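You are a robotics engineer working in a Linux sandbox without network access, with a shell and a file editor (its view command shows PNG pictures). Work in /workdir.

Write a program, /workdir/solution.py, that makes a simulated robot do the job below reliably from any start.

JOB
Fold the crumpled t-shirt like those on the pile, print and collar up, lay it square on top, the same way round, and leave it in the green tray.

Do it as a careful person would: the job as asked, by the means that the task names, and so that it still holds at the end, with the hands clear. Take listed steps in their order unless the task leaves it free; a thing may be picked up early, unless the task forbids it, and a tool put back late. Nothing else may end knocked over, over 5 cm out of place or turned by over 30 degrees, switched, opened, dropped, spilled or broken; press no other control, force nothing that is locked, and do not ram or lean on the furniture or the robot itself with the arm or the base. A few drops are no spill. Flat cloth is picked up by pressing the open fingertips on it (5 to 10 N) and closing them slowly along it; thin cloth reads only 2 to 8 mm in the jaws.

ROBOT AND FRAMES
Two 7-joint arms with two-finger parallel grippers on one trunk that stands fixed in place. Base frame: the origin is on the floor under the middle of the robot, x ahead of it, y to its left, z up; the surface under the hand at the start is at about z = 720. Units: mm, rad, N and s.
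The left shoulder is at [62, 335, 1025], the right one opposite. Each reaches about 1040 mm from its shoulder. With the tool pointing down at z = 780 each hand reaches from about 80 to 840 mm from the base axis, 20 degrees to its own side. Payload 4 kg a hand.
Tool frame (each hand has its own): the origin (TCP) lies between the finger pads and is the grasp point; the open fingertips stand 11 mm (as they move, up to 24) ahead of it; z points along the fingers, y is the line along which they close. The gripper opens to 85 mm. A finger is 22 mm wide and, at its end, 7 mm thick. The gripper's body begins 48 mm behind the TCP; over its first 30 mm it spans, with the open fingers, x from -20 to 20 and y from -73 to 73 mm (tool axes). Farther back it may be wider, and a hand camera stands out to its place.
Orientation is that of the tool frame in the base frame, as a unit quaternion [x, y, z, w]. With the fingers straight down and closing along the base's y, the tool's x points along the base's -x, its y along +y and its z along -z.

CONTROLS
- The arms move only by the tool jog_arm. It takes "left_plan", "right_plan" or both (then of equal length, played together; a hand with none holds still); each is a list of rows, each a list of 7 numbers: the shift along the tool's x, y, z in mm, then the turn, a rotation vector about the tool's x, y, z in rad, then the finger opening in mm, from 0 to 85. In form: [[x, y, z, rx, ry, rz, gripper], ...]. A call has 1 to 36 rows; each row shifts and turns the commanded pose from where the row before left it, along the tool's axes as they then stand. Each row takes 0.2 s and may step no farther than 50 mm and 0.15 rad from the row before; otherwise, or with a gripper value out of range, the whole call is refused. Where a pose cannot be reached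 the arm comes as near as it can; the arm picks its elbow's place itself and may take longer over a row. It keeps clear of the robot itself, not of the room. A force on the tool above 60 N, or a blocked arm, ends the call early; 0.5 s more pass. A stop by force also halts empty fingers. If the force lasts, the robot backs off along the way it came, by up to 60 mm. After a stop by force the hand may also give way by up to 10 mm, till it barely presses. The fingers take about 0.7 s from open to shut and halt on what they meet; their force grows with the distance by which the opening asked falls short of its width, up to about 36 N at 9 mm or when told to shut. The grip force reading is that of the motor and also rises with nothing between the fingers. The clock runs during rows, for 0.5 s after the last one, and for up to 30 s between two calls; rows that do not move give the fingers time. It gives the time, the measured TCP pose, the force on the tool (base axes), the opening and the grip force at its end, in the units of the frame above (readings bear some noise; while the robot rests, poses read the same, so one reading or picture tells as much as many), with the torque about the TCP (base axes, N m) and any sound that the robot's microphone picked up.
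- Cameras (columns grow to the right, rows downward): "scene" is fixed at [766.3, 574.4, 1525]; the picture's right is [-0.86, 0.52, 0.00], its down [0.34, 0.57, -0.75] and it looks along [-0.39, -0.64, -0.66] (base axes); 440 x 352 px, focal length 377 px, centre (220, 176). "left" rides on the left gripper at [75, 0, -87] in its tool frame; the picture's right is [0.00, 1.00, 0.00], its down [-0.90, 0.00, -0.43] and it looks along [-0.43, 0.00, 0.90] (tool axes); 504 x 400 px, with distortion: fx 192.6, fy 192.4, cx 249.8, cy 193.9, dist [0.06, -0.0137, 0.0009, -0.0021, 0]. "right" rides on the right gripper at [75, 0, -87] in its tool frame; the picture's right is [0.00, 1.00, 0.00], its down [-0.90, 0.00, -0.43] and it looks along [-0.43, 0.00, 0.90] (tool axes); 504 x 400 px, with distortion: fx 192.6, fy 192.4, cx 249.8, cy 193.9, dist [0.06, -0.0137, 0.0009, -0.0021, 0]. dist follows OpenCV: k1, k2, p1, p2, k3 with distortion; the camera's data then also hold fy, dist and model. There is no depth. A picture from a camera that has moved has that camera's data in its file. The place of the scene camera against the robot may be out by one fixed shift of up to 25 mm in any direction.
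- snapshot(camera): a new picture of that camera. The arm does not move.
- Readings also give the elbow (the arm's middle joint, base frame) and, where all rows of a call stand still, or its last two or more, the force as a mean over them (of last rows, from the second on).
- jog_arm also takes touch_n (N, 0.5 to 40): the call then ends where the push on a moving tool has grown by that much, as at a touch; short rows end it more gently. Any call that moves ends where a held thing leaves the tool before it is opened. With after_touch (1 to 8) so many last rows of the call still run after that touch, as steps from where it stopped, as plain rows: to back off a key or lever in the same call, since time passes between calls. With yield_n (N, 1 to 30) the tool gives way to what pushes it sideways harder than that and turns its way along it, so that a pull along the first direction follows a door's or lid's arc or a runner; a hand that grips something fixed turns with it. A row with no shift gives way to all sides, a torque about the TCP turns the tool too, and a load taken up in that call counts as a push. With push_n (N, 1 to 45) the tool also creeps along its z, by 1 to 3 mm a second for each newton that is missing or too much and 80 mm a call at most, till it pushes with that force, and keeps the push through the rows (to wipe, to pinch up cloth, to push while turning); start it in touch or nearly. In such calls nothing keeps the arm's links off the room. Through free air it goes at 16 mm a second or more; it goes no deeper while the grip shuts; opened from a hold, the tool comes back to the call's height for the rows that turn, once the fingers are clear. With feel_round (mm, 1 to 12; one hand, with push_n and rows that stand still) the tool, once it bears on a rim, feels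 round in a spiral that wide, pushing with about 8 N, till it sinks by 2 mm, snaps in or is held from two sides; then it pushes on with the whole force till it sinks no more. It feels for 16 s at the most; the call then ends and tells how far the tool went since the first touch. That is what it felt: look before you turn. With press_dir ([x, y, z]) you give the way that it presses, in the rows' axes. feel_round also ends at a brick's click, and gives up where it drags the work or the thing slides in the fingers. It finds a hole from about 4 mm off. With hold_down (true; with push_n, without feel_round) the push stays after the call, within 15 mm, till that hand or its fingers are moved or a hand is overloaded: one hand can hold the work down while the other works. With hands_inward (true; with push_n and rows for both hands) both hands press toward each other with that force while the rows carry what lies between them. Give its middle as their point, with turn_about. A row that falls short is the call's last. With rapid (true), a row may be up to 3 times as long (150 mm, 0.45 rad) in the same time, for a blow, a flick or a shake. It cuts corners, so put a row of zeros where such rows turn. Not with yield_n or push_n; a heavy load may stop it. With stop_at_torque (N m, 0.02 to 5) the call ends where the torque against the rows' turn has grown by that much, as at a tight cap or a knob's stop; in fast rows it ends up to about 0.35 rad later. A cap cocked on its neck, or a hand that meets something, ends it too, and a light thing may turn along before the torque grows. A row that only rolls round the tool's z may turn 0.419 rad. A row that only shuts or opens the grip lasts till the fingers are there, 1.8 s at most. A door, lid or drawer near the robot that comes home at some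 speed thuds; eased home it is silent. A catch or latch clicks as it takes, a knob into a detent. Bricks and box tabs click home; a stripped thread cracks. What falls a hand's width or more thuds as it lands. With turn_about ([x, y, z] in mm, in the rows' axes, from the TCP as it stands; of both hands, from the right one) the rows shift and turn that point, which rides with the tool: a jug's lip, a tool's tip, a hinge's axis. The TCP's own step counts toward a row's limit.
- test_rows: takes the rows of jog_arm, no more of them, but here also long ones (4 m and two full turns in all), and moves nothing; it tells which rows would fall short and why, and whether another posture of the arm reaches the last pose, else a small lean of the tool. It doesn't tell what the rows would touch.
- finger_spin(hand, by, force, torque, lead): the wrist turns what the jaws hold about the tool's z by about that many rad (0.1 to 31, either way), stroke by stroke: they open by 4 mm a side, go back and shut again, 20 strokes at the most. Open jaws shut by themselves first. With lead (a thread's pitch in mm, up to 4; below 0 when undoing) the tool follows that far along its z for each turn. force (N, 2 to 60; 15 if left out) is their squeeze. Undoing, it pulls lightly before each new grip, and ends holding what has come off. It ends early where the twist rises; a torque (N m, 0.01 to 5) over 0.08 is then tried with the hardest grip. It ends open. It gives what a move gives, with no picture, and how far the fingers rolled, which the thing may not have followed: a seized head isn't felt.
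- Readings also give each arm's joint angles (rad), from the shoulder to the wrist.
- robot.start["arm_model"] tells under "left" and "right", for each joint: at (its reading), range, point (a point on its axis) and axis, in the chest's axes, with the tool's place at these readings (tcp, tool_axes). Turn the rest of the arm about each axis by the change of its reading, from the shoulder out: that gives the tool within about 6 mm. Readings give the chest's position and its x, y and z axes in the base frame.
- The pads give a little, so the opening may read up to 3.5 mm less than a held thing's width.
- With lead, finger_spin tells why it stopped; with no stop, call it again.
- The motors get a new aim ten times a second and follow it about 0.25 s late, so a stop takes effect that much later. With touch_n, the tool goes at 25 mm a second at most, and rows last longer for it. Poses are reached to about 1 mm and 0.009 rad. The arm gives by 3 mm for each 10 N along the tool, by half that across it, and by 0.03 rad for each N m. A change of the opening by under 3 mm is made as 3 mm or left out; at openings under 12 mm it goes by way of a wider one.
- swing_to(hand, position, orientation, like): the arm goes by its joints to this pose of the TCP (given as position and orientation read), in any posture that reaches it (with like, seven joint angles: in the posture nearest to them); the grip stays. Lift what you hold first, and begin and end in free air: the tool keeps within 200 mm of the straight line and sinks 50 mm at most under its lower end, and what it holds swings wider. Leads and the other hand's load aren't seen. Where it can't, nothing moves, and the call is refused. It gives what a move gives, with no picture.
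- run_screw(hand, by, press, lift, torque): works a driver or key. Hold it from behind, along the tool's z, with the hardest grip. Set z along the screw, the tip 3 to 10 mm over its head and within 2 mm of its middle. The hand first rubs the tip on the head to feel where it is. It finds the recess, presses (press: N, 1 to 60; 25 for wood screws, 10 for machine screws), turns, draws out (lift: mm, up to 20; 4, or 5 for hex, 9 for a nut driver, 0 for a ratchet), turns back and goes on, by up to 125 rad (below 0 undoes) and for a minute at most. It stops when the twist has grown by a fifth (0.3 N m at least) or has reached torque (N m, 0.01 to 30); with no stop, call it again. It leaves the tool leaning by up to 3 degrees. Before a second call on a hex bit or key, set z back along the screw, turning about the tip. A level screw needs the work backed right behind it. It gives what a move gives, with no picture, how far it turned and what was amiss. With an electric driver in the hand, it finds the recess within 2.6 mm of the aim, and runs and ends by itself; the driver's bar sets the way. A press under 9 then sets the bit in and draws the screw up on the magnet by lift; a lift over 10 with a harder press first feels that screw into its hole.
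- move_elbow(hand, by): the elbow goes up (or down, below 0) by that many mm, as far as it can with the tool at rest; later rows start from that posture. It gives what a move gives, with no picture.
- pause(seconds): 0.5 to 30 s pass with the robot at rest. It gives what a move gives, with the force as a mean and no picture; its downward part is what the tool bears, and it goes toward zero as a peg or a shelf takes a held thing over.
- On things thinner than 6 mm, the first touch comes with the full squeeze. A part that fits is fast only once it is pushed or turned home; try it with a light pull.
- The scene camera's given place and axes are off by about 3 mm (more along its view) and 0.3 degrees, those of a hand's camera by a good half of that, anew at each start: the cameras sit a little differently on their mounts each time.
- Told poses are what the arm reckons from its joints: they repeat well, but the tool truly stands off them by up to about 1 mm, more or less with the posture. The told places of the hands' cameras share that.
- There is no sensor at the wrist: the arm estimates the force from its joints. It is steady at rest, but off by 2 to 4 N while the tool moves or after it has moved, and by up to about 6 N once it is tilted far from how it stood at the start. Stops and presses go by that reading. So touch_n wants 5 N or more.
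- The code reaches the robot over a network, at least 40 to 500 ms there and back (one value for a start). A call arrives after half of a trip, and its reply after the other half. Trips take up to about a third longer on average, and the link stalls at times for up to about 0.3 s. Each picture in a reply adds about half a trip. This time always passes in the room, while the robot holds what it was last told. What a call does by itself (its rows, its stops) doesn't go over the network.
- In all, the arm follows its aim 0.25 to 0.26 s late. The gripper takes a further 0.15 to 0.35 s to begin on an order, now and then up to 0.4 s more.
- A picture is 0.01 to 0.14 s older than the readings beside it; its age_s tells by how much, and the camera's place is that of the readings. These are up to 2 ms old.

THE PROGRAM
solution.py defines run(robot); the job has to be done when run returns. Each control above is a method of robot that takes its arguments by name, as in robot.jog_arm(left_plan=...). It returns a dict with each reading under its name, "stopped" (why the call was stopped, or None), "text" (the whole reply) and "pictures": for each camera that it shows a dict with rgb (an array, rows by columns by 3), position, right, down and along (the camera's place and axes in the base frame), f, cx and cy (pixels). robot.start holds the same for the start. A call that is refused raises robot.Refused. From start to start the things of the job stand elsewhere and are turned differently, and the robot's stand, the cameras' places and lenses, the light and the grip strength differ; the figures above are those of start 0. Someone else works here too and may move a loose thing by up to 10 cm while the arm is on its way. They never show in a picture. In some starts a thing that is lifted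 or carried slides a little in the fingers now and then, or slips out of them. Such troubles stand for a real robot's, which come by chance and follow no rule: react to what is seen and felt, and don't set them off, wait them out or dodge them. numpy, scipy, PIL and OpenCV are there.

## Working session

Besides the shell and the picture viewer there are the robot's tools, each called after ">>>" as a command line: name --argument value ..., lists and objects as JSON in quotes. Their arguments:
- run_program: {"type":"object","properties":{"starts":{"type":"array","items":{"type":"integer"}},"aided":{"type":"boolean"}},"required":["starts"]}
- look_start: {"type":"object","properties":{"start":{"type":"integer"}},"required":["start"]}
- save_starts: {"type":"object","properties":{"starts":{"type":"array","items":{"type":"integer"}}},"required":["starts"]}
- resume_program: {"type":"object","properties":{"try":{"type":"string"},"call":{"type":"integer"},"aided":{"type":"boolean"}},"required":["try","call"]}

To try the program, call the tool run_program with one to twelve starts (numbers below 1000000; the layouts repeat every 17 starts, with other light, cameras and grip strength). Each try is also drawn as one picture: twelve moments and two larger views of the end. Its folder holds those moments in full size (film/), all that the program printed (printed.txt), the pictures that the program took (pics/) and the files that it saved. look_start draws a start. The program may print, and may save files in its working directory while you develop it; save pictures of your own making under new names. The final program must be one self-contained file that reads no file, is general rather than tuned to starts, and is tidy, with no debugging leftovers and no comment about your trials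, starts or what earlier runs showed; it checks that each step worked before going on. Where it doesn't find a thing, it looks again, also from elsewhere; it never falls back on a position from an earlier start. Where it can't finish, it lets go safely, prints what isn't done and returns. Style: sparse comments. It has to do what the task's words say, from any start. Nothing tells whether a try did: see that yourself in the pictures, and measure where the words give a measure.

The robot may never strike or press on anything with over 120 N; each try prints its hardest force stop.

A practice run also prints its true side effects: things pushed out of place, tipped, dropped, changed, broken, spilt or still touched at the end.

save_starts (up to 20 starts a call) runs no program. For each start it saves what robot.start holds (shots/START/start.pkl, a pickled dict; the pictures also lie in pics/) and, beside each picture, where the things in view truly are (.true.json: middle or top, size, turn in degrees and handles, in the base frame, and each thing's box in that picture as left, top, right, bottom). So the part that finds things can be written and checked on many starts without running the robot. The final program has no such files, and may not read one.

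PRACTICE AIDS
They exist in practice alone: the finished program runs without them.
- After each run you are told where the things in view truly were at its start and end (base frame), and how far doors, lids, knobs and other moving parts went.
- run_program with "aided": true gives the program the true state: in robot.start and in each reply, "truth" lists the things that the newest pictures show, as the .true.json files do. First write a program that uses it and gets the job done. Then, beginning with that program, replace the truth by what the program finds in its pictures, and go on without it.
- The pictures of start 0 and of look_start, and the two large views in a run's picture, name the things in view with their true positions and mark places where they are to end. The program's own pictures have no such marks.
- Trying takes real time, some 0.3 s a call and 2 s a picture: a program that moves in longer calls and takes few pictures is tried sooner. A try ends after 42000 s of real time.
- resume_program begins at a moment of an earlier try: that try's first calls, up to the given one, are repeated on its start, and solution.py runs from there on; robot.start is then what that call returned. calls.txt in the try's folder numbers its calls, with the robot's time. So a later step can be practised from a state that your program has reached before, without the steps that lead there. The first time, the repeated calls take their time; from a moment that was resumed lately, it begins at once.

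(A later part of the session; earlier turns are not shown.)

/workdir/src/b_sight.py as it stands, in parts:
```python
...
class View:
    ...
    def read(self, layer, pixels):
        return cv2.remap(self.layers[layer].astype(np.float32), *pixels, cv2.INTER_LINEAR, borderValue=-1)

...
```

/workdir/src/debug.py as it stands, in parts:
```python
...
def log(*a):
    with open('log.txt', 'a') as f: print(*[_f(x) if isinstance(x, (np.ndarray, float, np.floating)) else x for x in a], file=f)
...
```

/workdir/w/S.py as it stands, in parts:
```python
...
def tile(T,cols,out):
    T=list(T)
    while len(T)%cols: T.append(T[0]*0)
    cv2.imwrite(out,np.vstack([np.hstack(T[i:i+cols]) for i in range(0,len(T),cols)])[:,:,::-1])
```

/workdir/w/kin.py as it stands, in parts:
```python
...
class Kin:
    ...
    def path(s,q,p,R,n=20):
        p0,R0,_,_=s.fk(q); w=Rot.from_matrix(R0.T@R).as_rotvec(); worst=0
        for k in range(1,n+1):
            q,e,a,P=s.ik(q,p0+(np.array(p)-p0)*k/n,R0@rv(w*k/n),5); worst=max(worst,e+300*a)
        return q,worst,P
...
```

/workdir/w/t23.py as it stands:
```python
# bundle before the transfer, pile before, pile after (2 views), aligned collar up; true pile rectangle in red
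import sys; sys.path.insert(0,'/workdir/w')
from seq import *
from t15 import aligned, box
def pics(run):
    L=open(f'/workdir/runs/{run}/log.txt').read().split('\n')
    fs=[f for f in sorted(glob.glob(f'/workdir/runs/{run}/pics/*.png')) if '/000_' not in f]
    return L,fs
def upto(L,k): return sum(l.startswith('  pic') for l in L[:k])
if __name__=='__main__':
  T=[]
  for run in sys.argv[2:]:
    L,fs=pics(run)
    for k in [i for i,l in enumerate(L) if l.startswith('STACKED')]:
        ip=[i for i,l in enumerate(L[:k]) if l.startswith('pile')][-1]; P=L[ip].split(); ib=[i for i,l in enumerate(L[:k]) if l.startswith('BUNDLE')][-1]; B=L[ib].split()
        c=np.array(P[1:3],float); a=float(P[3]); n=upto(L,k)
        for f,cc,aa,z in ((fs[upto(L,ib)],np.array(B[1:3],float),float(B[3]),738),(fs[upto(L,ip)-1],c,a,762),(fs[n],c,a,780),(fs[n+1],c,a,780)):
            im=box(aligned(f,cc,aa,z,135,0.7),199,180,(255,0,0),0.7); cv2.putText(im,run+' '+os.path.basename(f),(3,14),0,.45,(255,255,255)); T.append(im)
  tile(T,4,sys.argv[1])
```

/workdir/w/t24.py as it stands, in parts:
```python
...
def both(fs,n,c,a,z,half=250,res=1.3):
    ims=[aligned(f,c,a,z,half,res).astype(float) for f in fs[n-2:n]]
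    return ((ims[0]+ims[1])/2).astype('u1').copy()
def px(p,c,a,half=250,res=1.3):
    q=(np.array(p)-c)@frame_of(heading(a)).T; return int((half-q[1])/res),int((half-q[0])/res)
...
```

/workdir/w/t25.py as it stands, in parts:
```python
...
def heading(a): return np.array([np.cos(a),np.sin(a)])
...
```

View /workdir/w/a.png

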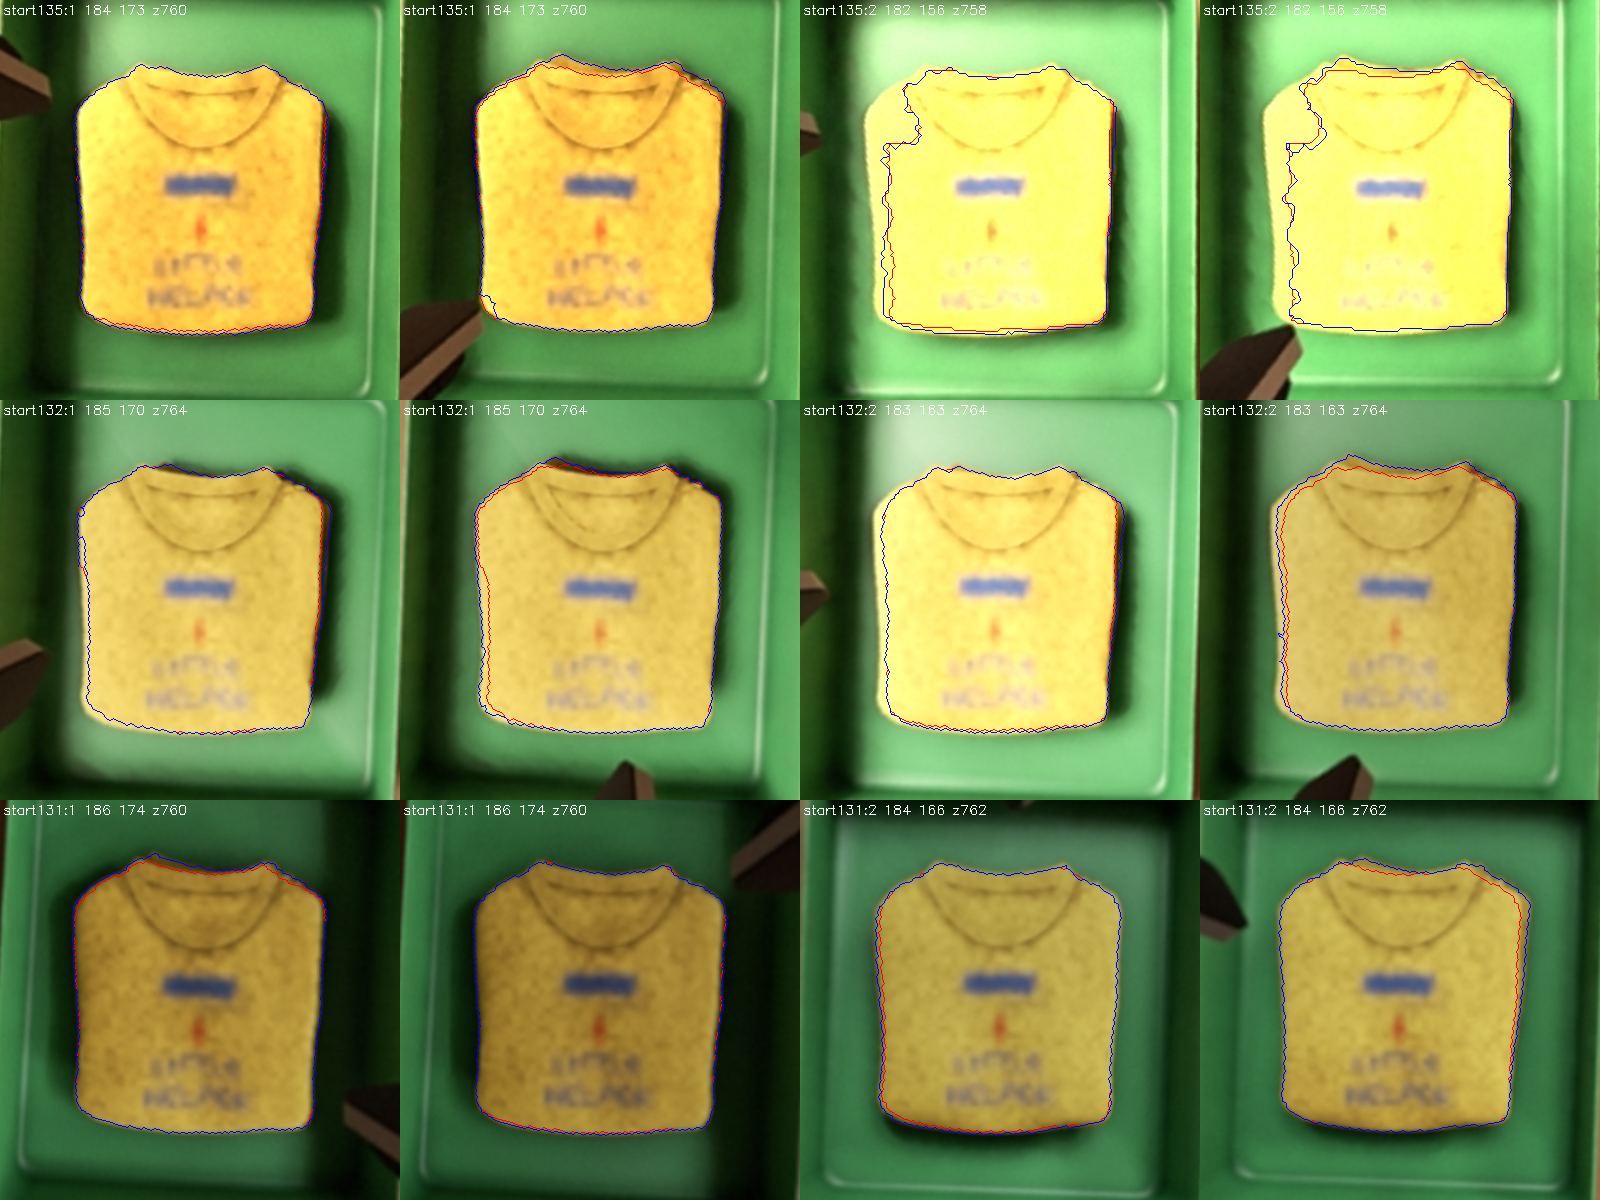

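```bash
cd /workdir; cat > w/t31.py <<'EOF'
# before the fold-over with the pinches, and the next look
import sys; sys.path.insert(0,'/workdir/w')
from t24 import *
T=[]
for run in sys.argv[2:]:
    L,fs=pics(run); nf=0
    for k,l in enumerate(L):
        if l.startswith('SHIRT'): S_=l.split(); c=np.array(S_[2:4],float); a=float(S_[4]); nf=0
        if l.startswith('FOLDED'): nf+=1; kf=k
        if l.startswith('carry') and nf==2:
            nf=3; v=np.array(l.split(']')[1].split()[1:],float).reshape(2,7); c2=c+90*heading(a)
            im=both(fs,upto(L,kf),c2,a,730,130,0.65)
            for p in v:
                cv2.circle(im,px(p[:2],c2,a,130,.65),4,(255,0,0)); cv2.line(im,px(p[:2],c2,a,130,.65),px(p[:2]+48*heading(a),c2,a,130,.65),(255,0,0))
            e=[j for j in range(k,len(L)) if L[j].startswith(('BUNDLE','SHIRT','slid'))][0]
            cv2.putText(im,run[4:]+' '+' '.join(x.split()[1] if len(x.split())==3 else '+'.join(x.split()[1:3]) for x in L[k:e] if x.startswith('pinched')),(3,14),0,.5,(255,255,255))
            T+=[im]
            if not L[e].startswith('slid'): T+=[both(fs,upto(L,e),c-60*heading(a),a,730,200,1)]
            else: T+=[im*0]
tile(T,4,sys.argv[1])
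EOF
python3 w/t31.py w/a.png 013_start122 013_start132 013_start135 013_start128 013_start133
```

```text
(no output)
```

View /workdir/w/a.png

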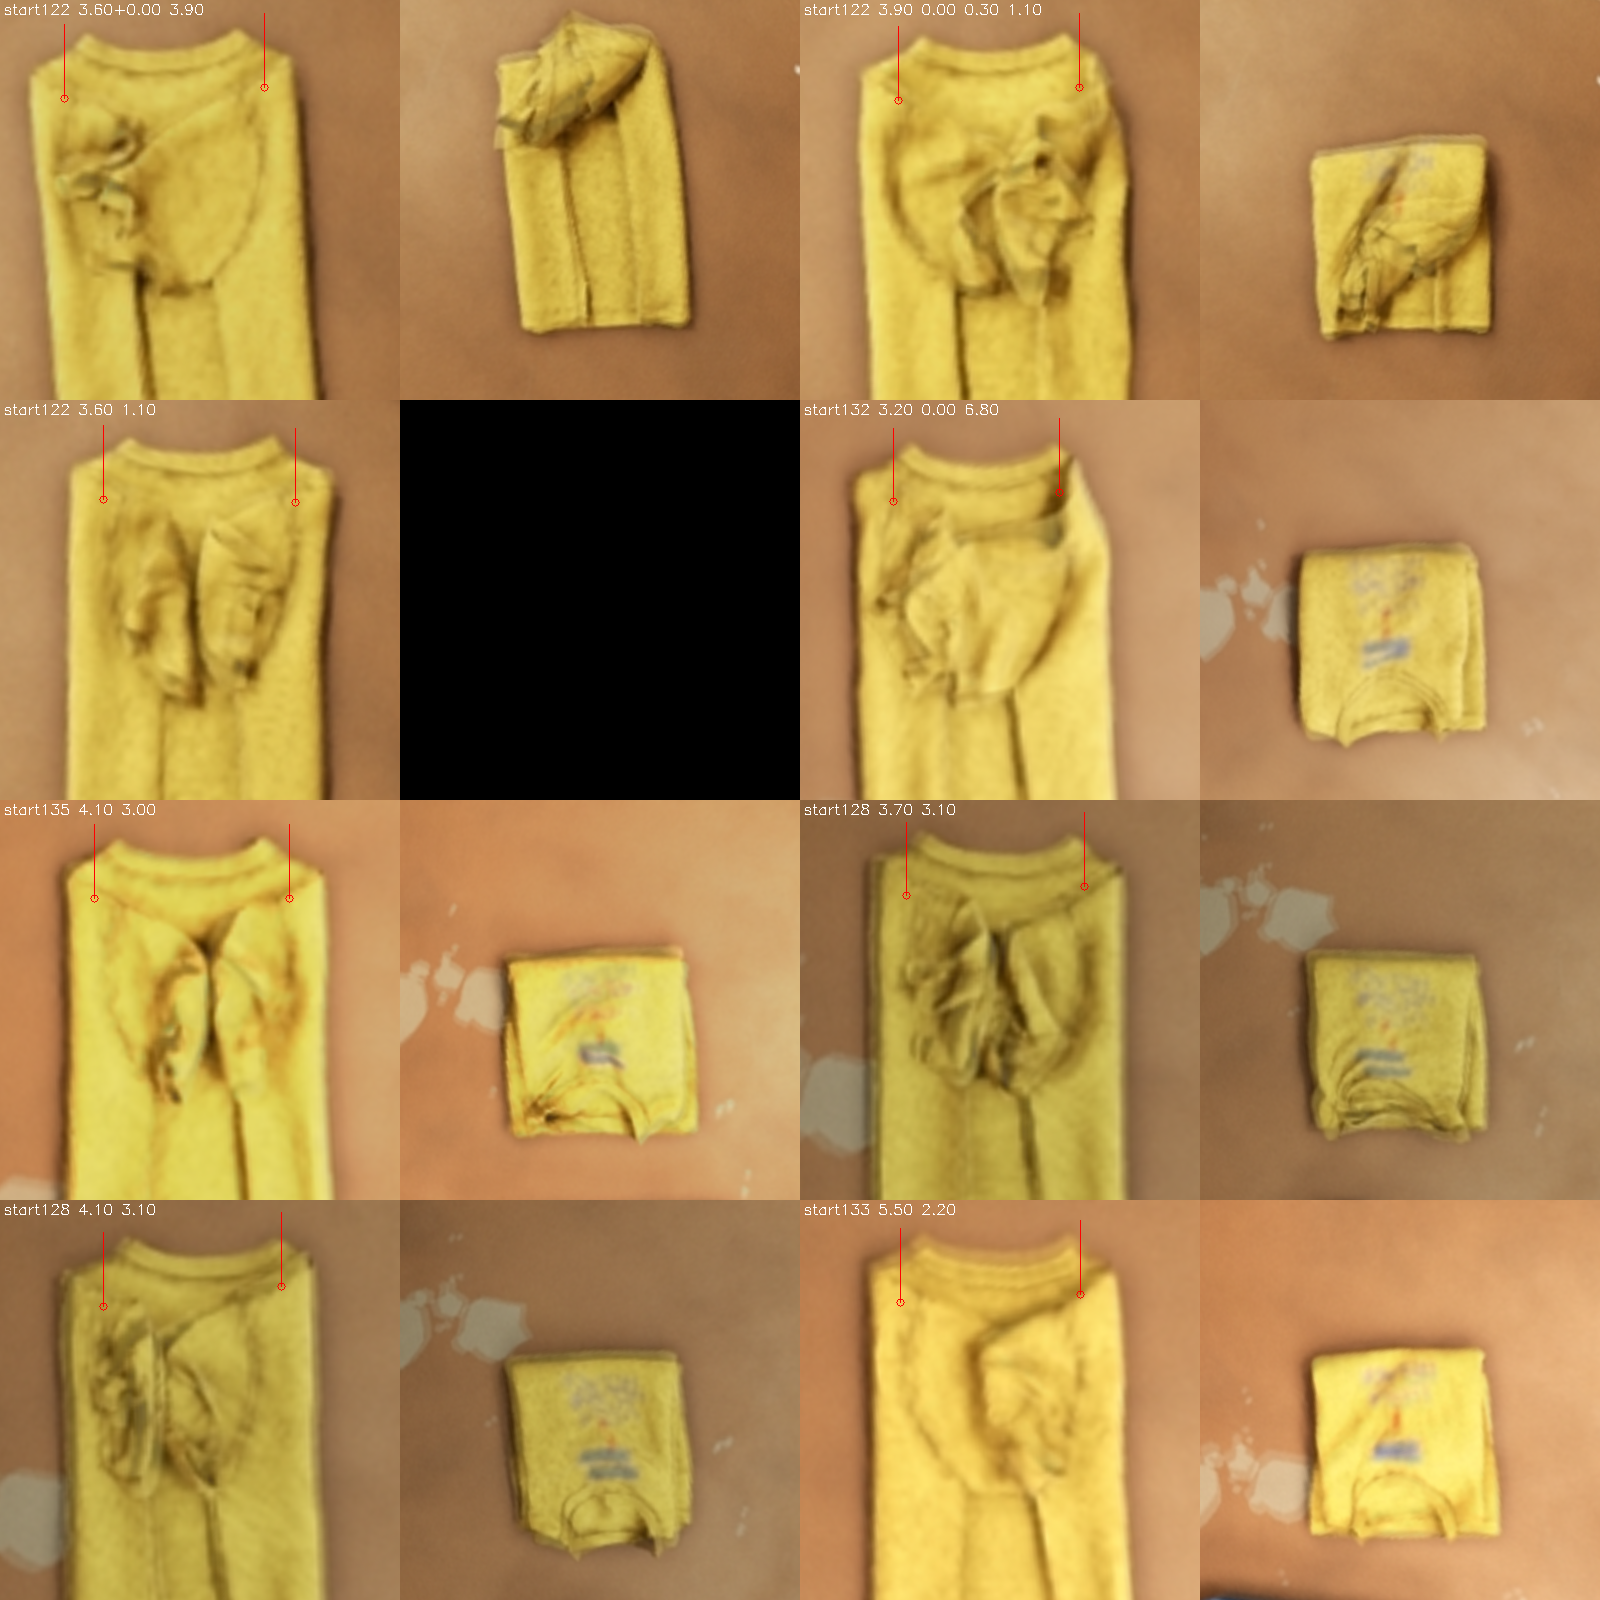

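```bash
cd /workdir; cat > w/t32.py <<'EOF'
import re,glob,sys,numpy as np
R=[]
pat=re.compile(r'([lr])\[(\S+) (\S+) (\S+) (\S+) l(\S+) e(\S+) F(\S+),(\S+),(\S+) w(\S+) g(\S+) ')
for f in sorted(glob.glob('runs/01[1-9]_*/log.txt')+glob.glob('runs/02*/log.txt')):
    L=[l for l in open(f).read().split('\n')]; mv=[]; kind='?'; nf=0
    for l in L:
        if l.startswith('MOVE'): kind=l.split()[1]
        if l.startswith('SHIRT'): kind='side'; nf=0
        if l.startswith('FOLDED'):
            nf+=1
            if nf==2: kind='over'
        if l.startswith('BUNDLE'): kind='stack'
        if l.startswith(' . '): mv.append({m[0]:[float(x) for x in m[1:]] for m in pat.findall(l)})
        if l.startswith('pinched'):
            for h,v in mv[-1].items():
                if h not in mv[-2]: continue
                o=mv[-2][h]; up=[m[h][8] for m in mv[-5:-2] if h in m and m[h][2]>780]
                R.append((f[5:-8],kind,h,v[2],up[-1] if up else np.nan,o[8],v[8],v[9],v[4]))
for kind in ('tip','ends','hem','shoulders','side','over','stack'):
    r=[x for x in R if x[1]==kind]; a=np.array([x[3:] for x in r]); 
    print(kind,len(r),'open F',np.percentile(a[:,2],(5,25,50,75,95)),'shut F',np.percentile(a[:,3],(5,25,50,75,95)))
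    for lo,hi in ((-9,4),(4,7),(7,10),(10,14),(14,60)):
        m=(a[:,3]>=lo)&(a[:,3]<hi)
        if m.any(): print('    shutF %d..%d n%d thin(<2) %d  mean w %.1f'%(lo,hi,m.sum(),(a[m,4]<2).sum(),a[m,4].mean()))
print(*[x for x in R if x[7]<2],sep='\n')
EOF
python3 w/t32.py
```

```text
tip 105 open F [1. 2. 2. 3. 4.] shut F [2. 3. 4. 5. 7.]
    shutF -9..4 n32 thin(<2) 6  mean w 2.6
    shutF 4..7 n64 thin(<2) 5  mean w 3.0
    shutF 7..10 n9 thin(<2) 0  mean w 3.1
ends 191 open F [1. 3. 5. 6. 8.] shut F [ 3.   5.5  7.   9.  12. ]
    shutF -9..4 n15 thin(<2) 1  mean w 2.7
    shutF 4..7 n66 thin(<2) 2  mean w 2.9
    shutF 7..10 n69 thin(<2) 2  mean w 3.0
    shutF 10..14 n39 thin(<2) 0  mean w 2.9
    shutF 14..60 n2 thin(<2) 0  mean w 3.8
hem 166 open F [0.   1.   2.   4.   6.75] shut F [ 1.  3.  4.  7. 12.]
    shutF -9..4 n56 thin(<2) 2  mean w 2.8
    shutF 4..7 n65 thin(<2) 1  mean w 3.0
    shutF 7..10 n26 thin(<2) 1  mean w 2.9
    shutF 10..14 n16 thin(<2) 1  mean w 2.9
    shutF 14..60 n3 thin(<2) 0  mean w 3.4
shoulders 181 open F [0. 2. 3. 5. 7.] shut F [ 2.  4.  6.  8. 11.]
    shutF -9..4 n24 thin(<2) 0  mean w 2.8
    shutF 4..7 n82 thin(<2) 0  mean w 3.1
    shutF 7..10 n55 thin(<2) 2  mean w 3.2
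    shutF 10..14 n18 thin(<2) 0  mean w 2.8
    shutF 14..60 n2 thin(<2) 0  mean w 3.5
side 237 open F [0. 2. 4. 6. 8.] shut F [ 2.  4.  6.  9. 13.]
    shutF -9..4 n29 thin(<2) 3  mean w 2.7
    shutF 4..7 n100 thin(<2) 4  mean w 3.0
    shutF 7..10 n61 thin(<2) 2  mean w 2.9
    shutF 10..14 n37 thin(<2) 0  mean w 3.0
    shutF 14..60 n10 thin(<2) 0  mean w 3.6
over 117 open F [0.  2.  4.  5.  7.2] shut F [ 3.  6.  7.  9. 12.]
    shutF -9..4 n9 thin(<2) 1  mean w 2.8
    shutF 4..7 n34 thin(<2) 10  mean w 2.6
    shutF 7..10 n46 thin(<2) 6  mean w 3.2
    shutF 10..14 n25 thin(<2) 2  mean w 4.1
    shutF 14..60 n3 thin(<2) 0  mean w 3.4
stack 80 open F [ 4.95  6.    8.    9.   11.05] shut F [ 8. 10. 12. 13. 15.]
    shutF 4..7 n2 thin(<2) 0  mean w 7.2
    shutF 7..10 n13 thin(<2) 0  mean w 7.1
    shutF 10..14 n47 thin(<2) 0  mean w 7.3
    shutF 14..60 n18 thin(<2) 0  mean w 7.3
('011_start100', 'ends', 'r', 720.0, -0.0, 2.0, 3.0, 0.0, 0.0)
('011_start100', 'tip', 'r', 727.0, 1.0, 4.0, 5.0, 1.6, 0.0)
('011_start100', 'side', 'l', 720.0, -1.0, 3.0, 7.0, 1.2, 0.18)
('011_start100', 'over', 'l', 720.0, -1.0, 2.0, 5.0, 0.8, 0.24)
('011_start100', 'side', 'l', 720.0, -1.0, -0.0, 0.0, 0.0, 0.0)
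('011_start100', 'over', 'l', 720.0, -1.0, 0.0, 0.0, 0.0, 0.24)
('011_start101', 'over', 'l', 720.0, 0.0, 8.0, 9.0, 0.3, 0.0)
('011_start101', 'over', 'r', 720.0, -1.0, 4.0, 10.0, 0.0, 0.0)
('011_start101', 'over', 'r', 720.0, 0.0, 5.0, 11.0, 0.0, 0.0)
('011_start88', 'side', 'r', 720.0, -1.0, 1.0, 4.0, 0.0, 0.0)
('011_start89', 'tip', 'l', 727.0, 1.0, 2.0, 5.0, 0.0, 0.0)
('011_start89', 'shoulders', 'l', 721.0, -1.0, 10.0, 7.0, 0.8, 0.0)
('011_start90', 'tip', 'r', 726.0, -1.0, 2.0, 3.0, 1.9, 0.0)
('011_start90', 'over', 'l', 720.0, 1.0, 4.0, 8.0, 0.6, 0.0)
('011_start92', 'ends', 'r', 720.0, 1.0, 4.0, 7.0, 1.9, 0.0)
('011_start92', 'over', 'r', 720.0, -0.0, 2.0, 7.0, 1.9, 0.0)
('011_start94', 'over', 'l', 720.0, -1.0, 3.0, 6.0, 0.4, 0.0)
('011_start97', 'tip', 'r', 728.0, -2.0, 1.0, 0.0, 0.0, 0.0)
('011_start97', 'tip', 'r', 727.0, nan, 2.0, 3.0, 0.0, 0.0)
('011_start97', 'over', 'l', 720.0, -0.0, 1.0, 4.0, 0.0, 0.0)
('011_start97', 'tip', 'r', 727.0, -2.0, 1.0, 2.0, 0.0, 0.0)
('012_start105', 'over', 'l', 720.0, -0.0, 3.0, 4.0, 1.9, 0.0)
('012_start106', 'side', 'l', 720.0, 0.0, 6.0, 7.0, 0.0, 0.0)
('012_start110', 'tip', 'l', 726.0, 1.0, 2.0, 4.0, 1.1, 0.0)
('012_start110', 'tip', 'l', 720.0, 1.0, 0.0, 2.0, 0.0, 0.0)
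('012_start110', 'tip', 'l', 719.0, nan, 5.0, 6.0, 1.5, 0.0)
('012_start111', 'side', 'l', 720.0, 0.0, 2.0, 5.0, 1.5, 0.0)
('012_start111', 'ends', 'l', 720.0, 1.0, 3.0, 6.0, 1.5, 0.0)
('012_start115', 'over', 'l', 720.0, 0.0, 4.0, 6.0, 0.0, 0.0)
('012_start117', 'side', 'r', 720.0, 1.0, 6.0, 4.0, 1.7, 0.0)
('012_start117', 'ends', 'r', 720.0, 0.0, 4.0, 8.0, 1.1, 0.0)
('012_start117', 'tip', 'l', 724.0, -1.0, 2.0, 4.0, 1.7, 0.27)
('013_start121', 'shoulders', 'l', 720.0, -2.0, 7.0, 8.0, 1.9, 0.0)
('013_start121', 'hem', 'l', 720.0, -3.0, 4.0, 9.0, 1.9, 0.0)
('013_start121', 'side', 'l', 720.0, -2.0, -1.0, -1.0, 1.9, 0.0)
('013_start121', 'side', 'l', 720.0, -1.0, 2.0, 4.0, 1.9, 0.0)
('013_start122', 'over', 'r', 720.0, -2.0, -0.0, 4.0, 0.0, 0.0)
('013_start122', 'over', 'r', 720.0, -2.0, 3.0, 5.0, 0.0, 0.0)
('013_start122', 'over', 'r', 719.0, nan, 0.0, 6.0, 0.3, 0.0)
('013_start122', 'over', 'r', 718.0, nan, 0.0, 6.0, 1.1, 0.0)
('013_start122', 'over', 'r', 720.0, -2.0, 5.0, 8.0, 1.1, 0.0)
('013_start125', 'over', 'r', 720.0, 0.0, 2.0, 8.0, 1.2, 0.0)
('013_start126', 'ends', 'r', 720.0, -2.0, 1.0, 4.0, 1.9, 0.0)
('013_start126', 'hem', 'r', 720.0, -3.0, -1.0, -2.0, 1.9, 0.0)
('013_start127', 'over', 'l', 720.0, 3.0, 1.0, 6.0, 1.3, 0.0)
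('013_start129', 'hem', 'r', 720.0, 0.0, 4.0, 5.0, 1.9, 0.0)
('013_start129', 'side', 'l', 720.0, -1.0, 1.0, 3.0, 1.9, 0.0)
('013_start131', 'hem', 'r', 720.0, 1.0, -1.0, 0.0, 1.9, 0.0)
('013_start132', 'over', 'l', 720.0, 1.0, 5.0, 7.0, 0.0, 0.21)
('013_start135', 'tip', 'l', 727.0, -1.0, 3.0, 3.0, 1.9, 0.0)
('013_start135', 'hem', 'l', 720.0, 2.0, 5.0, 11.0, 1.5, 0.0)
```

```bash
cd /workdir; cat > w/t33.py <<'EOF'
import re,glob,sys,numpy as np
pat=re.compile(r'([lr])\[(\S+) (\S+) (\S+) (\S+) l(\S+) e(\S+) F(\S+),(\S+),(\S+) w(\S+) g(\S+) ')
for f in sorted(glob.glob('runs/01[1-9]_*/log.txt')+glob.glob('runs/02*/log.txt')):
    nf=0; mv=[]
    for l in open(f).read().split('\n'):
        if l.startswith('SHIRT'): nf=0
        if l.startswith('FOLDED'): nf+=1; sides=[x.split()[-1] for x in l[7:].split('|')]
        if l.startswith(' . '): mv.append({m[0]:[float(x) for x in m[1:]] for m in pat.findall(l)})
        if nf==2 and l.startswith('carry'):
            v=np.array(l.split(']')[1].split()[1:],float).reshape(2,7); out='%s %s d%.0f %s '%(f[5:-8],l[8],np.linalg.norm(v[0,:2]-v[1,:2]),sides)
        if nf==2 and l.startswith('pinched'): out+=' ['+' '.join('%s F%.0f>%.0f l%.2f w%.1f'%(h,mv[-2][h][8],v[8],v[4],v[9]) for h,v in mv[-1].items())+']'
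        if nf==2 and l.startswith(('carried','TROUBLE')):
            if 'out' in dir() and out: print(out,l[:30])
            nf=0; out=''
EOF
python3 w/t33.py
```

```text
011_start100 r d135 ['106', '78']  [r F2>3 l0.00 w4.0 l F7>11 l0.33 w2.8] carried 2.80 2.00
011_start100 r d136 ['99', '85']  [r F6>11 l0.00 w4.4 l F2>5 l0.24 w0.8] [l F3>8 l0.24 w2.4] carried 3.60 1.60
011_start100 r d136 ['95', '85']  [r F4>7 l0.00 w3.2 l F0>0 l0.24 w0.0] [l F-2>1 l0.24 w2.4] carried 3.20 2.40
011_start101 l d128 ['90', '82']  [l F3>6 l0.00 w3.9] [r F4>10 l0.00 w4.5] carried 2.70 3.60
011_start101 r d130 ['102', '81']  [r F2>7 l0.00 w3.6] [l F8>9 l0.00 w0.3] [l F4>10 l0.00 w6.3] carried 3.30 4.80
011_start101 l d129 ['91', '77']  [l F4>7 l0.00 w4.5] [r F4>10 l0.00 w0.0] [r F3>14 l0.00 w2.1] carried 3.60 0.30
011_start101 r d129 ['98', '82']  [r F5>11 l0.00 w0.0] [r F4>12 l0.00 w4.5] [l F4>6 l0.00 w3.6] carried 3.60 3.60
011_start86 l d132 ['90', '91']  [l F8>8 l0.00 w4.0] [r F5>11 l0.00 w2.3] carried 3.60 2.10
011_start87 r d135 ['100', '83']  [r F6>10 l0.00 w5.6 l F6>9 l0.00 w3.8] carried 3.10 2.40
011_start87 r d134 ['95', '88']  [r F4>7 l0.00 w3.5 l F9>12 l0.00 w3.5] carried 3.50 2.80
011_start88 l d133 ['89', '92']  [l F10>16 l0.00 w4.4 r F3>6 l0.00 w2.9] carried 2.90 2.40
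011_start88 l d143 ['92', '96']  [l F6>12 l0.00 w4.0 r F1>4 l0.00 w5.3] carried 3.30 2.00
011_start89 l d129 ['87', '89']  [l F6>8 l0.00 w4.0] [r F3>11 l0.00 w3.1] carried 3.60 3.10
011_start89 r d130 ['92', '82']  [r F6>10 l0.00 w6.1] [l F5>8 l0.00 w2.7] carried 4.00 2.10
011_start90 r d124 ['84', '92']  [r F4>8 l0.00 w3.8] [l F6>10 l0.00 w4.8] carried 3.50 1.60
011_start90 r d133 ['90', '85']  [r F3>7 l0.00 w3.8] [l F4>8 l0.00 w0.6] [l F6>11 l0.00 w14.1] carried 3.50 4.50
011_start90 r d133 ['86', '94']  [r F4>9 l0.00 w3.5 l F4>8 l0.00 w3.8] carried 3.20 3.80
011_start92 l d121 ['85', '87']  [l F3>5 l0.03 w4.0] [r F6>13 l0.00 w3.1] carried 3.70 1.90
011_start92 l d130 ['96', '83']  [l F3>5 l0.09 w3.7] [r F6>11 l0.00 w3.7] carried 3.10 3.10
011_start92 l d124 ['87', '80']  [l F3>4 l0.09 w4.0] [r F2>7 l0.00 w1.9] carried 4.00 1.90
011_start94 r d135 ['104', '79']  [r F-1>2 l0.00 w2.8] [l F3>6 l0.00 w0.4] [l F2>5 l0.00 w4.4] carried 2.40 4.40
011_start94 r d137 ['96', '82']  [r F5>8 l0.00 w3.6] [l F3>6 l0.00 w4.0] carried 2.40 4.00
011_start97 r d132 ['89', '88']  [r F2>4 l0.00 w2.9] [l F5>8 l0.00 w2.0] carried 2.40 2.00
011_start97 r d136 ['87', '89']  [r F3>8 l0.00 w3.5 l F1>4 l0.00 w0.0] [l F1>4 l0.00 w4.0] carried 2.90 4.00
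011_start97 r d131 ['91', '89']  [r F4>10 l0.00 w3.5] [l F4>8 l0.00 w2.0] carried 3.30 2.00
011_start98 r d128 ['85', '79']  [r F3>7 l0.00 w5.2] [l F4>8 l0.00 w4.1] carried 3.20 3.20
011_start99 l d127 ['87', '85']  [l F5>7 l0.00 w2.4] [r F5>8 l0.00 w3.3] carried 2.40 3.50
012_start102 r d122 ['84', '86']  [r F4>8 l0.00 w2.8] [l F2>6 l0.00 w2.8] carried 2.40 2.80
012_start103 l d117 ['82', '78']  [l F5>8 l0.00 w4.5] [r F5>10 l0.00 w2.1] carried 3.90 1.50
012_start105 l d122 ['77', '86']  [l F3>4 l0.00 w1.9] [r F2>4 l0.00 w2.7] carried 1.90 2.40
012_start106 l d126 ['89', '79']  [l F3>7 l0.00 w3.5] [r F3>8 l0.00 w4.5] carried 3.50 3.50
012_start107 r d123 ['78', '84']  [r F3>5 l0.00 w2.1] [l F5>7 l0.00 w3.2] carried 1.60 2.80
012_start109 l d111 ['70', '85']  [l F5>7 l0.06 w3.7] [r F2>7 l0.00 w2.8] carried 3.10 2.80
012_start110 r d114 ['93', '67']  [r F2>3 l0.00 w2.9] [l F3>5 l0.00 w2.5] carried 2.90 2.50
012_start113 l d130 ['88', '88']  [l F-1>5 l0.00 w2.4] [r F5>12 l0.00 w2.8] carried 2.40 2.40
012_start115 r d112 ['64', '88']  [r F3>5 l0.00 w2.9] [l F4>6 l0.00 w0.0] [l F3>10 l0.00 w6.7] carried 1.90 1.90
012_start118 l d123 ['77', '87']  [l F4>5 l0.00 w3.2] [r F2>10 l0.00 w3.2] carried 2.70 2.70
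013_start121 r d121 ['85', '78']  [r F5>8 l0.00 w3.1 l F-1>2 l0.06 w2.9] carried 2.90 2.40
013_start122 l d130 ['108', '66']  [l F10>16 l0.00 w3.6 r F-0>4 l0.00 w0.0] [r F-0>3 l0.00 w3.9] TROUBLE a move was stopped in 
013_start122 l d118 ['89', '73']  [l F6>12 l0.00 w3.9] [r F3>5 l0.00 w0.0] [r F0>6 l0.00 w0.3] [r F0>6 l0.00 w1.1] carried 3.60 0.00
013_start122 l d125 ['84', '85']  [l F6>12 l0.00 w3.6] [r F5>8 l0.00 w1.1] carried 3.60 0.80
013_start125 l d113 ['78', '81']  [l F1>4 l0.06 w3.2] [r F2>8 l0.00 w1.2] carried 3.20 1.20
013_start126 l d103 ['67', '71']  [l F6>7 l0.09 w2.9] [r F-1>1 l0.00 w2.6] carried 2.60 2.60
013_start127 r d119 ['88', '74']  [r F3>7 l0.00 w2.4] [l F1>6 l0.00 w1.3] carried 2.40 1.30
013_start128 r d116 ['79', '79']  [r F5>6 l0.00 w3.7] [l F4>6 l0.00 w3.1] carried 3.70 3.10
013_start128 r d117 ['87', '71']  [r F3>6 l0.00 w4.1] [l F4>9 l0.00 w3.1] carried 3.70 2.70
013_start129 r d118 ['91', '78']  [r F2>7 l0.00 w3.6] [l F2>4 l0.00 w3.6] carried 3.60 3.10
013_start131 r d132 ['101', '75']  [r F2>3 l0.00 w4.1] [l F3>7 l0.00 w4.4] carried 4.10 3.30
013_start132 r d108 ['93', '59']  [r F7>9 l0.00 w3.2] [l F5>7 l0.21 w0.0] [l F3>8 l0.21 w6.8] carried 2.00 2.00
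013_start133 l d117 ['84', '78']  [l F4>8 l0.00 w5.5] [r F2>8 l0.00 w2.2] carried 4.40 2.20
013_start134 r d119 ['88', '76']  [r F4>8 l0.00 w2.8 l F10>11 l0.33 w3.9] carried 2.50 3.10
013_start135 l d127 ['88', '81']  [l F5>7 l0.03 w4.1] [r F2>6 l0.00 w3.0] carried 3.70 3.00
```

```bash
cd /workdir && ls && wc -l src/*.py solution.py && cat build.py && cat w/ed.py
```

```text
build.py
old
pics
runs
shots
solution.py
src
start0
w
   300 src/a_base.py
   250 src/b_sight.py
   172 src/c_shirt.py
   226 src/d_plan.py
    37 src/debug.py
   458 src/e_job.py
  1451 solution.py
  2894 total
import sys,re,glob
# build.py [final] [extra files]: joins src/[a-z]_*.py into solution.py; '#D' lines and debug.py only in debug builds
final='final' in sys.argv; files=[a for a in sys.argv[1:] if a.endswith('.py')] or sorted(glob.glob('src/[a-z]_*.py'))
s='\n\n'.join(open(f).read() for f in files)
if final: s=''.join(l for l in s.splitlines(True) if not l.rstrip().endswith('#D'))
else: s+=open('src/debug.py').read()
open('solution.py','w').write(s)
def sub(f,a,b,n=1):
    s=open(f).read(); assert s.count(a)>=1,(f,a); open(f,'w').write(s.replace(a,b) if n==0 else s.replace(a,b,n))
def between(f,a,b,new):
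    s=open(f).read(); i=s.index(a); j=s.index(b,i) if b else len(s); open(f,'w').write(s[:i]+new+s[j:])
A,B,C,D,E,G='src/a_base.py','src/b_sight.py','src/c_shirt.py','src/d_plan.py','src/e_job.py','src/debug.py'
```

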